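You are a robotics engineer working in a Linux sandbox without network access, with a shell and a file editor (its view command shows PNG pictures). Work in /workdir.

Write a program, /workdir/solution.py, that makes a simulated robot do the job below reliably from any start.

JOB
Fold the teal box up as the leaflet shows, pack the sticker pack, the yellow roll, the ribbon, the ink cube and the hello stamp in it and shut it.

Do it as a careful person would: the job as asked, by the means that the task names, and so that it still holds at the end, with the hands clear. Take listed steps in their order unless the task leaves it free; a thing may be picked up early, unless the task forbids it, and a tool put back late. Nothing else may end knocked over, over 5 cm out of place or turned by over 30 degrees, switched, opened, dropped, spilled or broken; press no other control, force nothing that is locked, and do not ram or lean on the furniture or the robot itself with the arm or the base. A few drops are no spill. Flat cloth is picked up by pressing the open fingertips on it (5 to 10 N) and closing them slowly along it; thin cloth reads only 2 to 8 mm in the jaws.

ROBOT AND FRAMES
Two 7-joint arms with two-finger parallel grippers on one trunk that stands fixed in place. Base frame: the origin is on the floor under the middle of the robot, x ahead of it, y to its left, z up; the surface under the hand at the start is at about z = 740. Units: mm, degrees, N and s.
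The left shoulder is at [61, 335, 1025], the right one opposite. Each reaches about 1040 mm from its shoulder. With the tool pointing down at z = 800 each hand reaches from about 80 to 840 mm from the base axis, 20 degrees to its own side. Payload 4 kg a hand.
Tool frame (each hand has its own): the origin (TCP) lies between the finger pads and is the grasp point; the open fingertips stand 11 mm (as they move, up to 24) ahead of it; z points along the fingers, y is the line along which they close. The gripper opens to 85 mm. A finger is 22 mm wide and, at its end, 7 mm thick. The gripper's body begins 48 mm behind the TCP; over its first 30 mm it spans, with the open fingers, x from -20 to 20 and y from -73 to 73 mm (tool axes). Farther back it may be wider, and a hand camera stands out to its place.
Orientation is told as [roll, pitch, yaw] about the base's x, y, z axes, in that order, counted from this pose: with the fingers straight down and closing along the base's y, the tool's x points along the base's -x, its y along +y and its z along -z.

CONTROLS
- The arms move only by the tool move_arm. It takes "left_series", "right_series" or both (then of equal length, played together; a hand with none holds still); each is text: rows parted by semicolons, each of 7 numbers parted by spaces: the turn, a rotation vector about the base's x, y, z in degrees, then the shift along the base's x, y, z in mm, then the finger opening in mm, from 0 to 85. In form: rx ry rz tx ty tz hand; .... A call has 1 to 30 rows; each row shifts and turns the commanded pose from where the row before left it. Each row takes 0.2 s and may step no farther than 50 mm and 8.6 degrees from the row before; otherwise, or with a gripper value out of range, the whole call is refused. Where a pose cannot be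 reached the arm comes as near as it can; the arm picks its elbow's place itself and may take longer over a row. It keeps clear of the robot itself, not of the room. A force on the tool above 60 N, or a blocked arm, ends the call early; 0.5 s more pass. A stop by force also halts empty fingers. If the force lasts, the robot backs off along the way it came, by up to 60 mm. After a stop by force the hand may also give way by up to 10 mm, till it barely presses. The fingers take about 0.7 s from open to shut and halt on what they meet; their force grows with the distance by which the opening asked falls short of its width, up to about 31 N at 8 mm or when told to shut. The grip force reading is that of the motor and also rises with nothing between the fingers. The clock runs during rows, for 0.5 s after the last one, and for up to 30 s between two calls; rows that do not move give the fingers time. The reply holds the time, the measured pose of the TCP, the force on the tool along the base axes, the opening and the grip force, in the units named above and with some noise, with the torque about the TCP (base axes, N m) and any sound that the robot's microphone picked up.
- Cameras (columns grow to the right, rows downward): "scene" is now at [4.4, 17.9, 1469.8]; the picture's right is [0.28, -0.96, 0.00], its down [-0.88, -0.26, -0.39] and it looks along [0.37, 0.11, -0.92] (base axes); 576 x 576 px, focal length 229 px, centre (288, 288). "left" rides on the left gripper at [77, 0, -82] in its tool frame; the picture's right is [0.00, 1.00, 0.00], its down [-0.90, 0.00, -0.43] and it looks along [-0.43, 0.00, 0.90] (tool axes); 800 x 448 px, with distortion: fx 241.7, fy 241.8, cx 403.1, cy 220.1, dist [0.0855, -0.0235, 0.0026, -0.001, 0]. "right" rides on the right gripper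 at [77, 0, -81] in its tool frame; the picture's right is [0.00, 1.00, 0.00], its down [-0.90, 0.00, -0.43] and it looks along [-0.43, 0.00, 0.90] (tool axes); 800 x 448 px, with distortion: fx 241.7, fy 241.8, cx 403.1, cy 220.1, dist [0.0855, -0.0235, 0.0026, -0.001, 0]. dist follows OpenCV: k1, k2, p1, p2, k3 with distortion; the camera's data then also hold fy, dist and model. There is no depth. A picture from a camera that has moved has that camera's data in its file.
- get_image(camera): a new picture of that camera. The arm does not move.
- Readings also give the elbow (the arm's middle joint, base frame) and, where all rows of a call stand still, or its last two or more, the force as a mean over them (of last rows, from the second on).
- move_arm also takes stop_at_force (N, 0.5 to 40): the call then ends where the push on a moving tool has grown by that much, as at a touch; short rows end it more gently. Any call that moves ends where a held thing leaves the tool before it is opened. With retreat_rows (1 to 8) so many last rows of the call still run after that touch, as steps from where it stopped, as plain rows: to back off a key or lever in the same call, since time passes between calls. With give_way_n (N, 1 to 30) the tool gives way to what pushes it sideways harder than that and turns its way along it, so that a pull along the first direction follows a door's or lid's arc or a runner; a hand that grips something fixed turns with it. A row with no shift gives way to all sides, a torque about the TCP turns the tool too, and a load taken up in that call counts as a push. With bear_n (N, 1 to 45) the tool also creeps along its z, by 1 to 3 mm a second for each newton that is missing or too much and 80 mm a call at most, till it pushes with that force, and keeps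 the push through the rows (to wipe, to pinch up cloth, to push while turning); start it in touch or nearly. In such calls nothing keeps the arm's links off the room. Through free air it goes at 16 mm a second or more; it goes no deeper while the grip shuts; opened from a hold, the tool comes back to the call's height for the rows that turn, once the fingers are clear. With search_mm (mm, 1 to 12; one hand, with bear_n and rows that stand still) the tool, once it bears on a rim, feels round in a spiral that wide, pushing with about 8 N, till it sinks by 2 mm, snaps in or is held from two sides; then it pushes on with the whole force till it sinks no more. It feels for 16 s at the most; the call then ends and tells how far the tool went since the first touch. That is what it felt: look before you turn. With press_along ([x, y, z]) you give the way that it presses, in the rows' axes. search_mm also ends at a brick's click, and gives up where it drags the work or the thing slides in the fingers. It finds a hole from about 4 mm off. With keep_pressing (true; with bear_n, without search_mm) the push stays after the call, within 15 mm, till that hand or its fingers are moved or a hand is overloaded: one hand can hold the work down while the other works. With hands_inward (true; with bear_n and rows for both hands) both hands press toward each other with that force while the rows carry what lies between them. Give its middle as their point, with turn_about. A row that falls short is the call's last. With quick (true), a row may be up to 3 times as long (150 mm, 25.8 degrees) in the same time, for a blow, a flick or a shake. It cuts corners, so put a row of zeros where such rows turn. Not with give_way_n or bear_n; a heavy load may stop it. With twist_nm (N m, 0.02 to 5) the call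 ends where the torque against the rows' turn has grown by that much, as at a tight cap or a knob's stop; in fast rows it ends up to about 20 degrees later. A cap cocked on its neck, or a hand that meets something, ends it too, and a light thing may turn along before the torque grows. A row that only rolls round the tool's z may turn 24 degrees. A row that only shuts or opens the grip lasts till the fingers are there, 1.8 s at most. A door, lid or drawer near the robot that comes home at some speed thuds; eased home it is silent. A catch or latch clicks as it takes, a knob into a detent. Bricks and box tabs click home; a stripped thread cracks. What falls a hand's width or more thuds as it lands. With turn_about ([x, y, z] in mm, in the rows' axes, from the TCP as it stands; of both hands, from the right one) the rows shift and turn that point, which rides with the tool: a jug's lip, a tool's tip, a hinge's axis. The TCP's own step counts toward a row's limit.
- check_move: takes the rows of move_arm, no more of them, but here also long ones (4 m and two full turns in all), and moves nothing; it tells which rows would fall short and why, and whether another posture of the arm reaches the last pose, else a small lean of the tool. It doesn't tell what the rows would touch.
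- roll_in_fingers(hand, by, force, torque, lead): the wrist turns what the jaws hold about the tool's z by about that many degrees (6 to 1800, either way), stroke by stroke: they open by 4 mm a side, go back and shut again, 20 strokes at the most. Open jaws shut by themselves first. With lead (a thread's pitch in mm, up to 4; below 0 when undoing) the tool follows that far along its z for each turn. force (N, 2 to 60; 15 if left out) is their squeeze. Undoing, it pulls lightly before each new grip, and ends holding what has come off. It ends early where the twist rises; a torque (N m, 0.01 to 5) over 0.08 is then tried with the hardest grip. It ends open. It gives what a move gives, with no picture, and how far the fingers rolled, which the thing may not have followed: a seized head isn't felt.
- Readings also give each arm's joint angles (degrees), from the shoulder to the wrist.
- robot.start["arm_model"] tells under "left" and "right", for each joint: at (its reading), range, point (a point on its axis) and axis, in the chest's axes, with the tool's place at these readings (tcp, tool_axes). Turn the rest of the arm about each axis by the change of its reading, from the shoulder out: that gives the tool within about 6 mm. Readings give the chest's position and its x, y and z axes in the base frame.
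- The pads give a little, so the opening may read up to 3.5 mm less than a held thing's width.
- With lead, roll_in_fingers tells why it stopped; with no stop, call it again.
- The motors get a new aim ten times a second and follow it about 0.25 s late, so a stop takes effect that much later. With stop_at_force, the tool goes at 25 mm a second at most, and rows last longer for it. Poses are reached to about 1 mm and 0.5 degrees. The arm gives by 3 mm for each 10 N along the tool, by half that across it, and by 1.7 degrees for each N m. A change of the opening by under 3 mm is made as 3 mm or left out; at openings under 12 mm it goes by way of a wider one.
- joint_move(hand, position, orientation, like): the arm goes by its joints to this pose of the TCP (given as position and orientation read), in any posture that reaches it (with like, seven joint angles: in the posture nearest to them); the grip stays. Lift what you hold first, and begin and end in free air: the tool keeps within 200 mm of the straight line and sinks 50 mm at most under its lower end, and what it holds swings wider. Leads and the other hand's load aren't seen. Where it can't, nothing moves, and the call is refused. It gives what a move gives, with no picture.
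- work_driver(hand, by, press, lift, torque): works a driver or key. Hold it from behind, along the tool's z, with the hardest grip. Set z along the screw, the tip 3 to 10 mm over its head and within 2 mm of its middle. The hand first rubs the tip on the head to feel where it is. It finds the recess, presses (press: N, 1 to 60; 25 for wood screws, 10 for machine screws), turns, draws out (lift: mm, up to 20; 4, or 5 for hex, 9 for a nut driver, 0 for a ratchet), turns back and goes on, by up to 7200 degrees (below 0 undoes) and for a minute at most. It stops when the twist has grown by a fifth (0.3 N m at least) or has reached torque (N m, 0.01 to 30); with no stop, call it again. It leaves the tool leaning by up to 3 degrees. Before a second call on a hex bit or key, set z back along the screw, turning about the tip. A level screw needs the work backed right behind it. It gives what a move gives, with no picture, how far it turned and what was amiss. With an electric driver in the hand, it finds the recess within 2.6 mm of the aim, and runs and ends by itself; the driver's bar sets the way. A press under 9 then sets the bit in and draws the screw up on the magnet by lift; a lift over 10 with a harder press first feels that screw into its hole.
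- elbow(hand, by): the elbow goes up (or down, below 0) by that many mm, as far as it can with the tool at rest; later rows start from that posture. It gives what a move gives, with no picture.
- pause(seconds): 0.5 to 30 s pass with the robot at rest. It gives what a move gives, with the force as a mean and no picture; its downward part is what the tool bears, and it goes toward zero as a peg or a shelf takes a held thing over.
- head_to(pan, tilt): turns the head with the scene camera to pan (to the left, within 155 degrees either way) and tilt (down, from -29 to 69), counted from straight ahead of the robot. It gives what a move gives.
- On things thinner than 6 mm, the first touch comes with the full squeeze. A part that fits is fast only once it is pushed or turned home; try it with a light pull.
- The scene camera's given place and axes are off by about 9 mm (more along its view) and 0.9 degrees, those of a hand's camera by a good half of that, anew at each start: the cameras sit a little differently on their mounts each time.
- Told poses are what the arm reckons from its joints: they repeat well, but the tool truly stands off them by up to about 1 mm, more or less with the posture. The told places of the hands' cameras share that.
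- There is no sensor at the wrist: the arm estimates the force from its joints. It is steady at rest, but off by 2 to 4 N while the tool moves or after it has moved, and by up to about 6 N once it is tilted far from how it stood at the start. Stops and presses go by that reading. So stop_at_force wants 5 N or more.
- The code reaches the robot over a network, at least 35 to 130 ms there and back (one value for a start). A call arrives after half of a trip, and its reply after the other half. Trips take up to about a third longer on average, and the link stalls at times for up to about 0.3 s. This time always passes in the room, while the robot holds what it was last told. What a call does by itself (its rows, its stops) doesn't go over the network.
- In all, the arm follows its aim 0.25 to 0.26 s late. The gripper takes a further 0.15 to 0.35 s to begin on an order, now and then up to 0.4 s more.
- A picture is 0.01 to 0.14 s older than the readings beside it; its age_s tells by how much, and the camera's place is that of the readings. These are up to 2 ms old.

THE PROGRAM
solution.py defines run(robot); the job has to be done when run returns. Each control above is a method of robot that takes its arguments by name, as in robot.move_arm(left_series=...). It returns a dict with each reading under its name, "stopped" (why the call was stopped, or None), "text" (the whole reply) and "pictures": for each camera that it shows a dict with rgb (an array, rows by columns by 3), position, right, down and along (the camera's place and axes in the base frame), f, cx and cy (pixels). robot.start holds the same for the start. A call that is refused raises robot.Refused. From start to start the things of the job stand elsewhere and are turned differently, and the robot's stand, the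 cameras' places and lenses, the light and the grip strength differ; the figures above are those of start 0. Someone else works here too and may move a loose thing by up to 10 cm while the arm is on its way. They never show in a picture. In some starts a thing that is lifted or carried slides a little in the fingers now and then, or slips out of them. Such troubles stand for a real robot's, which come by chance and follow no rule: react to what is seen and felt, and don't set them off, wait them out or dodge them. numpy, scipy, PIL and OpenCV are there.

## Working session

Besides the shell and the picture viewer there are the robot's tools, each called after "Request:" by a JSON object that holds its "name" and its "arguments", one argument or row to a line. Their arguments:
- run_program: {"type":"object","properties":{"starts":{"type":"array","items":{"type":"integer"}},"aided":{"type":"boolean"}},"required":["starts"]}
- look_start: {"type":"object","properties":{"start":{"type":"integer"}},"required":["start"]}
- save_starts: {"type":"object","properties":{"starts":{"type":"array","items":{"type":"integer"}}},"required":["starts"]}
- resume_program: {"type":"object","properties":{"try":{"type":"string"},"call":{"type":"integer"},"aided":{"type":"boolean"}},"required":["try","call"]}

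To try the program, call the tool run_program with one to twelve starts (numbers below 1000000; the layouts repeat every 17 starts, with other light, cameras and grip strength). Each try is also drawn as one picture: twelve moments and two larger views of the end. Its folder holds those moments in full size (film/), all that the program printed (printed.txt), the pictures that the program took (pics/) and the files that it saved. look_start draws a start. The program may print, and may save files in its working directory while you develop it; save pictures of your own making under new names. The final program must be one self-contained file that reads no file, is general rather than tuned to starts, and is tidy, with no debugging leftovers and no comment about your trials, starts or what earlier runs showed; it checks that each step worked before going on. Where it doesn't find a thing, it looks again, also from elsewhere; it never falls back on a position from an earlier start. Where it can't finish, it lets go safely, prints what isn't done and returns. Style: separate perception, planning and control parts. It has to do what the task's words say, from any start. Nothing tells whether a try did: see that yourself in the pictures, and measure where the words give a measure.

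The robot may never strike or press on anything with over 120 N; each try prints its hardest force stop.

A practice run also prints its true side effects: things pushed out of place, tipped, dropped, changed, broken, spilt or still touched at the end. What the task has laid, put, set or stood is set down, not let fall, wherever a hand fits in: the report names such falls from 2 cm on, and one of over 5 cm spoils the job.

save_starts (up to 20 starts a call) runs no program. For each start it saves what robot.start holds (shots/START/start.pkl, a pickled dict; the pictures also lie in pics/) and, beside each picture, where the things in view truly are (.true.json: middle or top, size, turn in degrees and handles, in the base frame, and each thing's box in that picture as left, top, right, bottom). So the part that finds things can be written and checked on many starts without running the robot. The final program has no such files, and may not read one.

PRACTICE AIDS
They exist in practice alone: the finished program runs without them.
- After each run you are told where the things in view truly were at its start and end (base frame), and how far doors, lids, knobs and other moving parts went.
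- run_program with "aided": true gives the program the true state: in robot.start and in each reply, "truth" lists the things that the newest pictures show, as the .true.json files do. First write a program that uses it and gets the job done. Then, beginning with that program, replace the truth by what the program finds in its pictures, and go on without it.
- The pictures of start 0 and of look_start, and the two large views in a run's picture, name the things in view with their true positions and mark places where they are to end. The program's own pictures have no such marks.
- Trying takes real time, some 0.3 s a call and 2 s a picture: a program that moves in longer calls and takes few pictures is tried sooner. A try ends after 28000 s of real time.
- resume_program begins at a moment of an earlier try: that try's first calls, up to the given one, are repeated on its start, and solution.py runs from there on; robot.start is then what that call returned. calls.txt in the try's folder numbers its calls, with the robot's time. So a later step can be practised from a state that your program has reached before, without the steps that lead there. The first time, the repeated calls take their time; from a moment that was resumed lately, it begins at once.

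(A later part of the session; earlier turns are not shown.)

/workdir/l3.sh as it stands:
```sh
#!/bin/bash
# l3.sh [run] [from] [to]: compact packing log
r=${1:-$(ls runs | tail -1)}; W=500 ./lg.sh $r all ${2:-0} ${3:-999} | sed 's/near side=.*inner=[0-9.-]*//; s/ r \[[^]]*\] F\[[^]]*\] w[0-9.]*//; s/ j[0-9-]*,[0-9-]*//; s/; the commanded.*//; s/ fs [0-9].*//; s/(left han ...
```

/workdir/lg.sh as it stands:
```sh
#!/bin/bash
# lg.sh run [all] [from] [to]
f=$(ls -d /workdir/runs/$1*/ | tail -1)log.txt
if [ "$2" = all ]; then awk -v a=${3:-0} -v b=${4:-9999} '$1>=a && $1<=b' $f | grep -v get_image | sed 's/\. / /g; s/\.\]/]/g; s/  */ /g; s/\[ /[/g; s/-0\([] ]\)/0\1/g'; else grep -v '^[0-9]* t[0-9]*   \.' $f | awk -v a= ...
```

```bash
cd /workdir; ./l3.sh
```

```text
292 t772 place 2056 l [-14 323 65] F[2 0 0] w49.2 
293 t776 fly 1490 l [32 21 75] F[0 0 1] w38.9 stopped in row 16 (left hand): the held thing left the tool
293 t776 !! it slipped out of the fingers
294 t778 release 1683 l [31 21 214] F[0 0 -3] w41.5 
295 t784 fly 1490 l [0 151 214] F[0 0 1] w0.0 
297 t784 M 0.85 0.79 all 0.84 [400.5 -239 3.3] err [-0.5 0 0.3]
298 t788 fly 1490 l [1 150 214] F[-1 -1 1] w0.0 
299 t790 fly 1490 l [-45 0 151] F[1 2 2] w85.2 
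300 t790 M 0.88 all 0.88 [400.7 -238.2 3.2] err [-0.3 0.8 0.2]
300 t790 T left pack [30.9 26.9 -0.2] e[-0.9 0.4 0 ]
```

```bash
cd /workdir; ls; wc -l src/*.py; cat mk.sh; cat dev/x_carry.py
```

```text
dev
l.sh
l2.sh
l3.sh
last.sh
lg.sh
mk.sh
mont.py
pics
runs
shots
solution.py
src
src_bak_0010
src_bak_0130
src_bak_1850
start0
sum.sh
   142 src/p0_model.py
   580 src/p1_perception.py
   638 src/p2_planning.py
   852 src/p3_control.py
  2212 total
#!/bin/bash
# mk.sh [run|-] [call | sN (start of step N)] [stop-after|-] [experiment file]
cd /workdir; cat src/p*.py dev/hook.py $4 > solution.py
if [ -n "$1" ] && [ "$1" != - ]; then
python3 - "$1" "$2" <<'PY'
import sys, glob, pickle, os
d = sorted(glob.glob('/workdir/runs/%s*/' % sys.argv[1]))[-1]; k = sys.argv[2]
if os.path.exists(d+'states.pkl'):
    S = pickle.load(open(d+'states.pkl', 'rb'))
    st = next(s for n, s in sorted(S.items()) if s[1] == int(k[1:])) if k[0] == 's' else S[int(k)]
else:
    i, n, state, box, aims = pickle.load(open(d+'state%s.pkl' % k[1:], 'rb')); st = (n, i, dict(state, box=box, aims=aims))
pickle.dump(st, open('/workdir/dev/resume.pkl', 'wb')); print(d, 'call', st[0], 'step', st[1])
PY
sed -i "s#^_RESUME = None#_RESUME = '/workdir/dev/resume.pkl'#" solution.py; fi
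if [ -n "$3" ] && [ "$3" != - ]; then sed -i "s#^_STOP_AFTER = None#_STOP_AFTER = $3#" solution.py; fi
python3 -c "import solution"
_WATCH = ()
def experiment(job, arms):
    th = job.things['sticker pack']; loc = in_box_frame(th, job.box); aim = arms.aim(LEFT)
    yaw = aim.attitude[0]; end = min(np.arange(-360, 361, 180), key=lambda e: abs(e - yaw))
    tr = Transfer(th, LEFT, aim._replace(width=72), grip_pose(Thing('sticker pack', 32, 22, 3, 0), end, 0, PLAY, 50))
    job.load = tr; job.lifted.add(th.name); del job.things[th.name]
    try: job.place()
    except Setback as s:
        print(s); job.recover(); job.look_in()
```

```bash
cd /workdir; cat src/p2_planning.py
```

```text
# ======================================================================================
# Planning
# ======================================================================================
# A pose holds the TCP, the attitude (yaw, lean toward +u, lean toward +v) and the opening, in
# the box frame.  A part that is None stays as it is.

Pose = namedtuple('Pose', 'position attitude width', defaults=(None, None, None))
STILL = Pose()
POINTING_DOWN = np.diag([-1.0, 1.0, -1.0])
SHOULDERS = {LEFT: vec(61, 335, 1025), RIGHT: vec(61, -335, 1025)}
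SIGNS = {LEFT: 1, RIGHT: -1}
WRIST_BEHIND_TCP = 310


def tool_axes(attitude):
    yaw, lean_u, lean_v = attitude
    return rotation((-lean_v, lean_u, 0)) @ about_z(yaw) @ POINTING_DOWN


def attitude_of(axes, about_yaw):
    """The attitude of these tool axes, with the yaw within half a turn of `about_yaw`."""
    up = -axes[:, 2]
    leans = math.degrees(math.acos(np.clip(up[2], -1, 1))) * up[:2] / max(np.linalg.norm(up[:2]), 1e-9)
    roll = tool_axes((0, *leans)).T @ axes
    return vec(about_yaw + wrap(-math.degrees(math.atan2(roll[1, 0], roll[0, 0])) - about_yaw), *leans)


def turned(attitude, angle):
    return vec(attitude[0] + angle, *(about_z(angle)[:2, :2] @ attitude[1:]))


def arm_to(hand, position, attitude):
    """The distance and the bearing from the shoulder to the wrist for a pose in the base frame."""
    arm = position - WRIST_BEHIND_TCP * tool_axes(attitude)[:, 2] - SHOULDERS[hand]
    return np.linalg.norm(arm), math.degrees(math.atan2(arm[1], arm[0]))


def within_reach(hand, box, pose):
    attitude = turned(vec(*pose.attitude), box.yaw)
    distance, bearing = arm_to(hand, box.to_base(pose.position), attitude)
    return 258 < distance < 712 and 30 < SIGNS[hand] * (attitude[0] - bearing) < 310


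def tip_ahead(width):
    """How far the fingertips stand ahead of the TCP; they swing on 57.5 mm links."""
    return math.sqrt(57.5 ** 2 - (width / 2 - 5.5) ** 2) - 33


def finger_points(width):
    tip = tip_ahead(width)
    pads = [(x, s * (width / 2 + 7), tip - up) for x in (-11, 11) for s in (-1, 1) for up in range(0, 38, 2)]
    backs = [(x, s * (width / 2 + 13.5), tip - up) for x in (-7.5, 7.5) for s in (-1, 1) for up in range(6, 38, 2)]
    return np.array(pads + backs)


def tips_at(point, attitude, width=0):
    """The middle of the fingertips over a point and their lowest corner at its height."""
    axes = tool_axes(attitude)
    position = vec(*point) - axes[:, 2] * tip_ahead(width)
    position[2] = point[2] - (finger_points(width) @ axes[2]).min()
    return Pose(position, attitude, width)


def pad_at(point, attitude, facing, width):
    """The lower edge of the pad that faces a direction at a point."""
    axes = tool_axes(attitude)
    edge = vec(0, -np.sign(axes[:, 1] @ facing) * width / 2, tip_ahead(width))
    return Pose(vec(*point) - axes @ edge, attitude, width)


def above(pose, z):
    return pose._replace(position=vec(*pose.position[:2], z))


def nudged(pose, *shift):
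    return pose._replace(position=pose.position + vec(*shift))


# ---- folding -------------------------------------------------------------------------

class FlatFold:
    """A panel that lies flat and is raised by its free edge with one pad of an open hand.

    The pad butts against the edge and prises it up by friction until the crease gives.  Then it
    sweeps the panel well past its place, since the card springs back.  All along the hand leans
    `away` from the hand that holds the card down, toed in so that the pad's low corner leads.
    """

    def __init__(self, name, hand, hinge, out, length, yaw, away, leans, sweep, least, slide=0):
        self.name, self.hand, self.length, self.yaw, self.leans = name, hand, length, yaw, leans
        self.hinge, self.out, self.away = vec(*hinge, 0), vec(*out, 0), vec(*away, 0)
        self.sweep, self.least, self.slide = sweep, least, slide

    def at(self, distance, z, lean=12, progress=0):
        aside = np.interp(progress, (0, 1), self.leans)
        yaw = self.yaw - 3 * (1 - progress) * np.cross(self.away, self.out)[2]
        point = self.hinge + distance * self.out + progress * self.slide * self.away + vec(0, 0, z + 11 * sind(aside))
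        return pad_at(point, (yaw, *(lean * self.out + aside * self.away)[:2]), -self.out, 60)

    def ready(self):
        return self.at(self.length + 7, 12, 6)

    def pushing(self, depth):
        return self.at(self.length - depth, -2, 6)

    def prising(self, depth):
        """Up to 40 degrees with the push kept on, then back out."""
        lead = 1.5 - 2.5 * self.out[0]

        def pose(angle, depth, lead):
            radius = self.length - depth
            return self.at(radius * cosd(angle) - lead * sind(angle),
                           0.6 + radius * sind(angle) + lead * cosd(angle), 6)

        up = [pose(angle, depth, lead) for angle in range(0, 41, 4)]
        down = [pose(30, depth - 4, lead - 2), pose(22, depth - 5, lead / 2 - 2),
                pose(16, depth - 6, lead / 2 - 3), pose(16, -4, 0)]
        return up + [STILL] * 2, down

    def lifting(self):
        rise = [self.at(self.length * cosd(a) - 8, max(2.8, self.length * sind(a) - 7))
                for a in (15, 20, 25, 32, 40, 50, 60)]
        return [self.at(self.length + 5, 2.5), self.at(self.length - 8, 2.5)] + rise

    def on_arc(self, angle):
        radius = self.length - 8
        return self.at(radius * cosd(angle) + 2 * sind(angle), 1.5 + radius * sind(angle) - 2 * cosd(angle),
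                       progress=np.clip((angle - 60) / 50, 0, 1))

    def sweeping(self, top):
        return [self.on_arc(angle) for angle in (*range(70, top, 8), top)]

    def leaving(self, top):
        rest = 0.5 * top
        out = self.at(self.length * cosd(rest - 25) + 6, self.length - 6, progress=1)
        watch = nudged(above(out, 125), *(-self.out * 90 * abs(self.out[0])))
        return [self.on_arc(angle) for angle in range(top - 12, int(rest) + 10, -12)] + [out, above(out, 100), watch]

    def choices(self):
        """Where it may come to rest; a side's ears are bent outward on the way."""
        ears = [name for name, panel in PANELS.items() if panel.parent == self.name]
        return [{self.name: angle, **dict.fromkeys(ears, bend)} for angle in range(0, 113, 4)
                for bend in ((-14, -25, -36) if ears and angle > 60 else (0,))]


class EarFold:
    """An ear of a standing side, swept round into the tray with the shut fingers."""

    def __init__(self, side, end, hand, attitude, sweep, least):
        self.name, self.hand, self.attitude, self.sweep, self.least = f'{side} {end} ear', hand, attitude, sweep, least
        self.side, self.su, self.sv = f'{side} side', (1 if side == 'far' else -1), (1 if end == 'front' else -1)
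        self.hinge = vec(88.5 * self.su, PANELS[self.name].point[1], 0)
        self.radius = 40 if end == 'front' else 35

    def at(self, angle, gap=0):
        along = vec(-self.su * sind(angle), self.sv * cosd(angle), 0)
        normal = vec(-self.su * cosd(angle), -self.sv * sind(angle), 0)
        pose = tips_at(self.hinge + self.radius * along + vec(0, 0, 22), self.attitude)
        points = pose.position + finger_points(0) @ tool_axes(self.attitude).T
        return nudged(pose, *(-normal * (((points[points[:, 2] < 45] - self.hinge) @ normal).max() + CARD / 2 + gap)))

    def ready(self):
        return self.at(-34, 7)

    def sweeping(self, top):
        return [self.at(angle) for angle in (*range(-20, top, 15), top)]

    def leaving(self, top):
        out = self.at(72, 4)
        watch = nudged(above(out, 100), 0, 25 * (self.sv < 0), 0)
        return [self.at(angle) for angle in range(top - 15, 75, -15)] + [out, above(out, 100), watch]

    def choices(self, box):
        """Where it may come to rest; its side may sag under the sweep."""
        return [{self.name: angle, self.side: box.angle(self.side) - sag}
                for angle in range(-44, 105, 4) for sag in ((0, 5, 10) if angle > 60 else (0,))]


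PARKING = {LEFT: vec(380, 560, TABLE_TOP + 260), RIGHT: vec(380, -560, TABLE_TOP + 260)}
Hold = namedtuple('Hold', 'hand pose')
HOLD_FRONT = Hold(LEFT, tips_at((0, 45, 4), (0, 0, 33)))
HOLD_BACK = Hold(RIGHT, tips_at((0, -45, 4), (-180, 0, -33)))
HOLD_BACK_WALL = Hold(RIGHT, tips_at((0, -106, 4), (-180, 0, -33)))
HOLD_LID = Hold(LEFT, tips_at((-4, -168, 4), (180, -8, 30)))

SIDES = {
    'far': (FlatFold('far side', RIGHT, (86, 0), (1, 0), 45, -270, (0, -1), (8, 16), 172, 76, 30), HOLD_FRONT),
    'near': (FlatFold('near side', LEFT, (-86, 2), (-1, 0), 45, 90, (0, 1), (8, 18), 172, 76, 30), HOLD_BACK),
}
EARS = (
    (EarFold('far', 'back', RIGHT, (-270, 0, -15), 168, 85), HOLD_FRONT),
    (EarFold('near', 'back', RIGHT, (-270, 15, -15), 168, 85), HOLD_FRONT),
    (EarFold('far', 'front', LEFT, (0, 0, 20), 155, 78), HOLD_BACK),
    (EarFold('near', 'front', LEFT, (0, 0, 15), 155, 78), HOLD_BACK),
)
LID_FOLDS = (
    FlatFold('near wing', RIGHT, (-81, -214), (-1, 0), 38, -270, (0, -1), (12, 18), 172, 92),
    FlatFold('far wing', RIGHT, (81, -214), (1, 0), 38, -270, (0, -1), (12, 18), 172, 92),
    FlatFold('flap', RIGHT, (38, -277), (0, -1), 39, -180, (1, 0), (0, 12), 102, 45),
)

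FRONT_EDGE = FlatFold('inner', LEFT, (0, 126.5), (0, 1), 48.5, 0, (1, 0), (0, 0), None, None)
FRONT_WALL = ('front', 'rim', 'inner')
LOCKED_TRAY = {'front': 89.5, 'rim': 81, 'inner': 98, 'far side': 89, 'near side': 89,
               'far front ear': 89.5, 'near front ear': 89.5}
RIM_PRESSER = tips_at((44, 76.5, 48), (-180, 24, -5))


def outer_pad(v, z, lean, width, u=0):
    """The left hand astride the front wall, placed by the pad that is outside the tray."""
    return pad_at((u, v, z), (0, 0, lean), (0, -1, 0), width)


def curling_path():
    """Pushes the free edge of the front wall up and over, so that its creases give."""
    up = ((181, 2.5), (168, 2.5), (165, 12), (159, 24), (148, 39), (135, 51))
    over = ((118, 56), (102, 57), (86, 55), (72, 51), (62, 46), (58, 41))
    back = ((69, 56), (86, 62), (102, 65), (119, 64), (140, 60), (146, 62))
    return FRONT_EDGE.ready(), *[[outer_pad(v, z, 12, 60) for v, z in part] for part in (up, over, back)]


def raising_path():
    """Gets under the front wall and raises it, where only the creases beyond it have given."""
    under = ((136, 5), (127, 6))
    up = [(81 + 42 * cosd(angle), 1.5 + 42 * sind(angle)) for angle in range(15, 80, 8)]
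    back = ((104, 37), (116, 36), (140, 78))
    return outer_pad(165, 8, 30, 60), *[[outer_pad(v, z, 30, 60) for v, z in part] for part in (under, up, back)]


def bending_path(front, slope):
    """Creases the inner wall against the front wall, where only the front wall's crease has given."""
    def inner_pad(front, slope, up, out, width):
        crease = vec(0, 81, CARD / 2) + 52.5 * vec(0, cosd(front), sind(front))
        point = crease + up * vec(0, cosd(slope), sind(slope)) + out * vec(0, sind(slope), -cosd(slope))
        return pad_at(point, (0, 0, 90 - slope), (0, 1, 0), width)

    astride = [inner_pad(front, slope, 8, -20, 40), *[inner_pad(front, slope, 8, -4, 8)] * 4]
    down = [inner_pad(front + share * (2 - front), slope + share * (116 - slope), 7, 7 * share - 4, 8)
            for share in np.linspace(0.1, 1, 10)]
    back = [inner_pad(angle, 104, 8, -4, 8) for angle in (10, 20, 30)] + [inner_pad(34, 100, 8, -20, 40)] * 3
    return inner_pad(front, slope, 55, -20, 40), astride, down, back + [inner_pad(34, 96, 60, -20, 40)]


def rolling_path():
    """Stands the front wall up and tucks the inner wall down, till both lie between the pads.

    The inner fingertip stays high till the front wall stands, so as not to trap the ears.
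    """
    over = ((128, 23, 40, 40), (112, 25, 46, 43), (97, 30, 52, 45), (81, 32, 55, 45), (81, 32, 40, 40),
            (81, 33, 20, 37), (82, 33, 0, 35))
    down = ((83, 26, 0, 30), (83, 20, 0, 24), (83, 14, 0, 20), (83, 8, 0, 16), (83, 8, 0, 9))
    return outer_pad(170, 33, 40, 40, u=-42), *[[outer_pad(*pose, u=-42) for pose in part] for part in (over, down)]


def rocking_path(*leans):
    """Leans the hand that pinches the doubled wall, which shears the inner wall up or down."""
    return [outer_pad(83, 13, lean, 9, u=-42)._replace(width=0) for lean in leans]


def front_choices():
    """How the front wall may rest till it is locked.  It draws the sides up or bears them down."""
    names = (*FRONT_WALL, 'far side', 'near side')
    cracked = itertools.product((0, 8), (0, 10, 36, 50), (0, 12, 45))
    curled = itertools.product(range(22, 58, 7), (6, 30, 50), (10, 30, 51, 72), (84,), (84,))
    bent = itertools.product((31, 38, 45), (8, 45), (10, 30, 40, 50))
    sagged = [(55, rim, 9, side, side) for rim, side in ((13, 66), (20, 71), (27, 76))]
    return [dict(zip(names, angles)) for angles in (*cracked, *curled, *bent, *sagged)]


def tray_lifter(angle, push):
    """The shut fingertips against the front wall, with the tray tipped up by an angle."""
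    normal, up = vec(0, cosd(angle), sind(angle)), vec(0, -sind(angle), cosd(angle))
    point, attitude = vec(0, -81, CARD / 2) + (163.5 - push) * normal + 22 * up, (90, 0, 35 - angle / 9)
    axes = tool_axes(attitude)
    position = point - axes[:, 2] * tip_ahead(0)
    return Pose(position - normal * ((position + finger_points(0) @ axes.T - point) @ normal).min(), attitude, 0)


def on_rim(angle, down=0):
    """The shut fingertips on top of the front wall, with the tray tipped up by an angle."""
    lean = 25 - angle / 4
    v, z = vec(-81, CARD / 2) + 163 * vec(cosd(angle), sind(angle)) + 46.5 * vec(-sind(angle), cosd(angle))
    return tips_at((0, v - 11 * cosd(lean) * (1 - angle / 60), z - down), (260, 0, lean))


def lid_point(back, lid, distance, out):
    """A point on the lid's middle line, `out` above its middle plane."""
    along, normal = vec(0, -cosd(back + lid), sind(back + lid)), vec(0, -sind(back + lid), -cosd(back + lid))
    return vec(0, -81 - 45 * cosd(back), CARD / 2 + 45 * sind(back)) + distance * along + out * normal


def lid_pusher(back, lid, distance, lean, gap=0):
    """The wide open hand with the back of its front fingertip on the lid."""
    attitude, tip = (-180, 0, -lean), tip_ahead(85)
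    axes, normal = tool_axes(attitude), vec(0, -sind(back + lid), -cosd(back + lid))
    finger = np.array([(0, -42.5, tip), (0, -49.5, tip), (0, -56, tip - 6)]) @ axes.T
    position = lid_point(back, lid, distance, CARD / 2 + gap) - finger[1]
    return Pose(position - normal * ((finger - finger[1]) @ normal).min(), attitude, 85)


def braced_pusher(lid, gap=0):
    """The front fingertip on the lid while the rear pad keeps the back wall upright."""
    pose = lid_pusher(90, lid, 85, 98 - lid, gap)
    rear = pose.position + tool_axes(pose.attitude) @ vec(0, 42.5, tip_ahead(85))
    return lid_pusher(90, lid, 85 + (-82.8 - rear[1]) / sind(lid), 98 - lid, gap)


def lid_path(back, lid):
    """From beside the open lid to half shut."""
    distance, lean, gap = (140, 38, 14) if lid < 20 else (100, 40, 20)
< truncated lines 313-338 >
...--------------------

def foot_near(table, y0, y1):
    """The least x of a leaflet's foot between two values of y."""
    points = [point for foot in table.leaflets for point in np.linspace(*foot, 30) if y0 <= point[1] <= y1]
    return min([point[0] for point in points], default=np.inf)


def first_side(box, table):
    """The side with more room at its edge, from the leaflet behind or the table's edge in front."""
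    far, near = box.to_base([(131, 0, 0), (-131, 0, 0)])
    far_room = foot_near(table, far[1] - 130, far[1] + 60) - far[0] - 42
    return 'far' if far_room > min(20, near[0] - table.near - 22) else 'near'


def work_place(box, table, things, front_room):
    """A place within both arms' reach that leaves `front_room` (u, v pairs) free of the things."""
    x = min(max(425, table.near + 152), foot_near(table, -570, -90) - 180)
    y = -240 - 0.4 * max(0, 425 - x)
    for thing in things:
        for point in thing.outline():
            y = min([y] + [point[1] - v for u, v in front_room if abs(point[0] - x) < u + 8])
    return box.moved(x, max(y, table.right + 341), 0)


ROOM_TO_FOLD = ((20, 208), (90, 188), (150, 150))
ROOM_TO_TIP = ((20, 125), (95, 100))


def tray_grip(box):
    """The hand and the pose with which the locked tray is pinched by its front wall."""
    left, right = (tips_at((0, 77.5, 22), (yaw, 0, 0), 35) for yaw in (0, -180))
    return (LEFT, left) if within_reach(LEFT, box, above(left, 105)) else (RIGHT, right)


def sliding_path(box, goal, grip, obstacles):
    """Places through which the box is slid by its point `grip` with the least rubbing on things."""
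    outline = box.from_base(np.vstack(panel_corners(box)))
    outline = np.vstack([np.linspace(a, b, 8) for a, b in zip(outline, np.roll(outline, -1, 0))])

    def clearance_along(path):
        gaps = []
        for a, b in zip([box] + path, path):
            for share in np.linspace(0.1, 1, 10):
                yaw = a.yaw + share * (b.yaw - a.yaw)
                held = (1 - share) * a.to_base(grip) + share * b.to_base(grip)
                points = (outline - grip) @ about_z(yaw).T + held
                gaps.append(np.linalg.norm(points[:, None, :2] - obstacles[:, :2], axis=2).min(initial=15))
        return sum(gaps) / len(gaps) + min(gaps)

    backed_off = [[box.moved(*box.to_base((0, -back, 0))[:2], box.yaw), goal] for back in (25, 50)]
    return max([[goal]] + backed_off, key=lambda path: clearance_along(path) - 0.5 * len(path))


# ---- packing -------------------------------------------------------------------------

# A slot is a thing as it is to lie in the box frame; the fingers close across its yaw.

SLOTS = {
    'sticker pack': (32, 25, 0),
    'yellow roll': (-16, -41, 60),
    'ribbon': (-46, 0, 153),
    'ink cube': (-44, 44, 90),
    'hello stamp': (47, -32, 90),
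}
BEARINGS = np.array([(cosd(angle), sind(angle)) for angle in range(0, 360, 3)])
FLOOR = vec(73, 66, 73, 70)        # toward +u, +v, -u and -v: clear of where the wings and the flap go
WALLS = vec(84.5, 72, 84.5, 77.5)
PLAY = 3.5
FINGER = np.array([(-11, 0), (11, 0), (11, 7), (8, 13.5), (-8, 13.5), (-11, 7)])


class Transfer(namedtuple('Transfer', 'thing hand grasp place')):
    """How a thing is taken and where it is set down, in the tray or on the table."""

    @property
    def into_tray(self):
        return np.abs(self.place.position[:2]).max() < 85


def in_box_frame(thing, box):
    u, v, z = box.from_base(thing[1:4])
    return thing._replace(x=u, y=v, z=z, yaw=thing.yaw - box.yaw)


def extent(outline):
    """How far an outline reaches toward each of the bearings."""
    return (outline @ BEARINGS.T).max(0)


def lane_between(first, second):
    """The width of the widest straight lane between two extents."""
    return -(first + np.roll(second, len(BEARINGS) // 2)).min()


def room_within(bounds, reach):
    return bounds - reach[::len(BEARINGS) // 4]


def is_packed(thing, box):
    return not thing.askew and room_within(FLOOR, extent(in_box_frame(thing, box).outline())).min() >= 0


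def packing_gaps(slots, taken):
    """The gaps that things and fingers keep when the slots are filled one after another."""
    taken, gaps = list(taken), []
    for slot in slots:
        body, finger = extent(slot.outline()), FINGER + vec(0, slot.kind.width / 2 + PLAY)
        fingers = [extent(s * finger @ about_z(slot.yaw)[:2, :2].T + vec(slot.x, slot.y)) for s in (1, -1)]
        gaps += [*room_within(FLOOR + 1.5, body), *room_within(WALLS + 1.5, np.maximum(*fingers))]
        gaps += [lane_between(part, neighbour) for part in (body, *fingers) for neighbour in taken]
        taken.append(body)
    return np.array(gaps)


def spread_out(slots, taken):
    """The least gap and the slots, shifted till they leave as much room as they can."""
    def shifted(shifts):
        return [slot._replace(x=slot.x + du, y=slot.y + dv, yaw=wrap(slot.yaw + 2 * turn * slot.kind.round, 180))
                for slot, (du, dv, turn) in zip(slots, shifts.reshape(-1, 3))]

    def crowding(shifts):
        return logsumexp(-packing_gaps(shifted(shifts), taken)) + 1e-4 * shifts @ shifts

    result = minimize(crowding, np.zeros(3 * len(slots)), method='SLSQP', options={'maxiter': 25, 'eps': 1e-3})
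    best = shifted(result.x)
    return packing_gaps(best, taken).min(), best


def free_slots(queue, packed):
    """Slots for the first thing of the queue, those first that leave the rest of it most room."""
    taken, chance = [extent(thing.outline()) for thing in packed], np.random.default_rng(0)

    def laid(places):
        slots = [thing._replace(x=u, y=v, z=CARD, yaw=yaw) for thing, (u, v, yaw) in zip(queue, places)]
        return spread_out(slots, taken)

    usual = laid(SLOTS[thing.name] for thing in queue)
    if usual[0] > 4.5:
        yield usual[1][0]
    layouts = [usual] + [laid((*chance.uniform(-50, 50, 2), chance.choice((0, 90))) for _ in queue) for _ in range(40)]
    yield from (slots[0] for gap, slots in sorted(layouts, reverse=True)[:8] if gap > 2)
    if len(queue) > 1:
        yield from free_slots(queue[:1], packed)


def thing_points(thing):
    """Points on a thing's top, close along its outline."""
    outline, middle = thing.outline(), vec(thing.x, thing.y)
    outline = np.vstack([np.linspace(a, b, math.ceil(math.dist(a, b) / 3), endpoint=False)
                         for a, b in zip(outline, np.roll(outline, -1, 0))])
    points = np.vstack([outline] + [middle + share * (outline[::3] - middle) for share in (0.75, 0.5, 0.2)])
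    return np.c_[points, np.full(len(points), thing.z + thing.kind.height)]


def leaflet_points(table):
    points = [vec(*point, TABLE_TOP) + vec(LEAFLET_SLOPE * height + behind, 0, height)
              for foot in table.leaflets for point in np.linspace(*foot, 36)
              for height in np.linspace(10, LEAFLET_HEIGHT, 9) for behind in (-6, 40 * (height > 250))]
    return np.array(points).reshape(-1, 3)


def box_points(box):
    points = np.vstack([placed(box.frames(), EDGE_PANEL, EDGE_PLACE + vec(0, 0, face)) for face in (0, CARD)])
    return points[points[:, 2] > TABLE_TOP + 25]


def gripper_points(width):
    """The outline of the hand, level by level, in its tool frame."""
    def block(x0, x1, y0, y1, up):
        corners = np.array([(x0, y0), (x1, y0), (x1, y1), (x0, y1)])
        sides = [np.linspace(a, b, 2 + int(np.abs(b - a).max() / (4 if up < 10 else 12)))
                 for a, b in zip(corners, np.roll(corners, -1, 0))]
        return [(x, y, tip_ahead(width) - up) for x, y in np.vstack(sides)]

    half, knuckle, points = width / 2, 63 + 15 * width / 85, []
    for s in (1, -1):
        points += block(-11, 11, s * half, s * (half + 7), 0) + block(-8, 8, s * half, s * (half + 13.5), 6)
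        points += block(-14, 14, s * half, s * (half + 21), 42) + block(-19, 19, s * half, s * knuckle, 52)
    points += block(-42, 42, -30, 30, 90) + block(-57, 105, -22, 22, 95) + block(-47, 90, -55, 55, 155)
    return np.array(points)


def clearance(pose, obstacles, most=30):
    """The least level distance from the hand, coming down to a pose, to anything that high."""
    points = pose.position + gripper_points(pose.width) @ tool_axes(pose.attitude).T
    near = obstacles[np.linalg.norm(obstacles[:, :2] - pose.position[:2], axis=1) < 170]
    gaps = np.linalg.norm(points[:, None, :2] - near[:, :2], axis=2)
    return gaps[points[:, None, 2] < near[:, 2] + 3].min(initial=most)


def overflight(start, end, obstacles):
    """Poses along the line from start to end, raised where the hand would not clear the obstacles."""
    count = 1 + int(max(math.dist(start.position, end.position) / 40, math.dist(start.attitude, end.attitude) / 20))
    poses = [Pose(p, a, end.width) for p, a in zip(np.linspace(start.position, end.position, count + 1),
                                                   np.linspace(start.attitude, end.attitude, count + 1))]
    hand, needs = gripper_points(60)[::3], []
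    for pose in poses:
        points = pose.position + hand @ tool_axes(pose.attitude).T
        over = np.linalg.norm(points[:, None, :2] - obstacles[:, :2], axis=2) < 22
        needs.append(pose.position[2] + (obstacles[:, 2] + 22 - points[:, None, 2])[over].max(initial=-500))
    ridge = np.minimum(np.maximum.accumulate(needs), np.maximum.accumulate(needs[::-1])[::-1])
    path = [above(pose, max(pose.position[2], z)) for pose, z in zip(poses, ridge)]
    return path if any(ridge > [pose.position[2] for pose in poses]) else []


def grip_depth(thing):
    return min(12, thing.kind.height - 8)


def grip_pose(thing, yaw, lean, play, width):
    """The hand round a thing's upper part, leaning about its closing line, with `play` at each pad."""
    point = thing.x, thing.y, thing.z + thing.kind.height - grip_depth(thing) - 11 * sind(abs(lean))
    return tips_at(point, turned(vec(0, lean, 0), yaw), width)._replace(width=min(85, width + 2 * play))


def can_take(hand, box, grasp):
    return within_reach(hand, box, grasp) and within_reach(hand, box, above(grasp, 130))


def plan_transfer(thing, slot, box, obstacles):
    """The hand and the poses with which a thing is best taken and set in its slot, or None."""
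    obstacles, local, kind = box.from_base(obstacles), in_box_frame(thing, box), thing.kind
    period = 15 if kind.round else 90 if kind.length == kind.width else 180
    options = []
    for hand, lean, end in itertools.product(HANDS, (0, 10, -10, 20, -20), slot.yaw + np.arange(-360, 361, 180)):
        place = grip_pose(slot, end, lean, PLAY, kind.width)
        room = clearance(place, obstacles, 4.5) if within_reach(hand, box, above(place, 90)) else 0
        if room < 2.5:
            continue
        for yaw, play in itertools.product(wrap(local.yaw, period) + np.arange(-360, 361, period), (11, 5)):
            cost = abs(yaw - end) / 90 + abs(lean) / 4 + 6 * (hand == RIGHT) - play / 2 - 3 * room
            options.append((cost, Transfer(thing, hand, grip_pose(local, yaw, lean, play, kind.width), place)))
    best, found = np.inf, None
    for cost, transfer in sorted(options, key=lambda option: option[0]):
        if cost - 18 > best:
            break
        if can_take(transfer.hand, box, transfer.grasp):
            room = clearance(transfer.grasp, obstacles, 18)
            if room > 2.5 and cost - room < best:
                best, found = cost - room, transfer
    return found


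def open_spot(thing, box, table, obstacles):
    """A place on the table, in front of the box and near the thing, with room all round it."""
    spots = np.array([(x, y, TABLE_TOP) for y in box.y + np.arange(190, 520, 15)
                      for x in np.arange(max(340, table.near + 65), min(620, foot_near(table, y - 260, y + 130) - 115), 15)])
    margins = 40 * (obstacles[:, 2] > TABLE_TOP + 60)
    room = [(np.linalg.norm(obstacles[:, :2] - spot[:2], axis=1) - margins).min(initial=85) for spot in spots]
    return spots[np.argmax(room - 0.05 * np.linalg.norm(spots - thing[1:4], axis=1))]


def plan_shift(thing, box, table, obstacles):
    """How a thing is taken in whatever grip there is room for and set down in the open, or None.

    For one that lies askew, the fingers may come down on its neighbours.
    """
    local, kind = in_box_frame(thing, box), thing.kind
    shift = box.from_base(open_spot(thing, box, table, obstacles)) - local[1:4]
    obstacles, options = box.from_base(obstacles), []
    turns, offsets = (range(-360, 361, 15), (0,)) if kind.round else (range(-360, 361, 90), (0, 0.27, -0.27))
    for turn, offset, lean, play in itertools.product(turns, offsets, (0, 15, -15), (10, 4)):
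        yaw, (length, width) = local.yaw + turn, kind[:2] if turn % 180 == 0 else kind[1::-1]
        grasp = nudged(grip_pose(local, yaw, lean, play, width), *(offset * length * about_z(yaw)[:, 0]))
        place = nudged(grasp, *shift)
        hands = [hand for hand in HANDS if can_take(hand, box, grasp) and can_take(hand, box, place)]
        for rise in (0, 18)[:1 + thing.askew] if hands else ():
            room = clearance(nudged(grasp, 0, 0, rise), obstacles, 10)
            if room > 2 and clearance(place, obstacles, 5) > 2:
                merit = room + play - 25 * abs(offset) - abs(lean) / 4 - width / 10 - rise - 3 * (hands[0] == RIGHT)
                options.append((merit, Transfer(thing, hands[0], grasp, place)))
                break
    return max(options, key=lambda option: option[0], default=(0, None))[1]


def way_out(pose, box, table):
    """The pose drawn back toward the robot till the hand can turn freely of the leaflets."""
    point = box.to_base(pose.position)
    point[0] = min(point[0], foot_near(table, point[1] - 260, point[1] + 130) - 115)
    return pose._replace(position=box.from_base(point))


def carrying_path(transfer, box, table):
    """As low as can be: the thing just clears the wall even if it has slid down to the fingertips."""
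    grasp, place = transfer.grasp._replace(width=None), transfer.place._replace(width=None)
    ends = np.array([grasp.position[:2], place.position[:2]])
    low = nudged(place, 0, 0, 42)
    crossing = ends[:, 1].min() < 170 and np.abs(ends).max() > 60
    high = above(place, place.position[2] + 51 - CARD * transfer.into_tray + grip_depth(transfer.thing)) if crossing else low
    path = [nudged(grasp, 0, 0, 36)]
    path.append(way_out(path[0], box, table))
    shares = np.linspace(0, 1, 30)[:, None]
    line = path[1].position * (1 - shares) + above(high, path[1].position[2]).position * shares
    clear = np.flatnonzero(line[:, 1] > 170)
    if len(clear):
        share = shares[clear[-1]]
        path.append(Pose(line[clear[-1]], grasp.attitude * (1 - share) + place.attitude * share))
    if min(pose.position[1] for pose in path) < 150:
        path = [above(pose, high.position[2]) for pose in path]
    return path + [above(path[-1], high.position[2]), high, *[STILL] * (high is not low), low]
```

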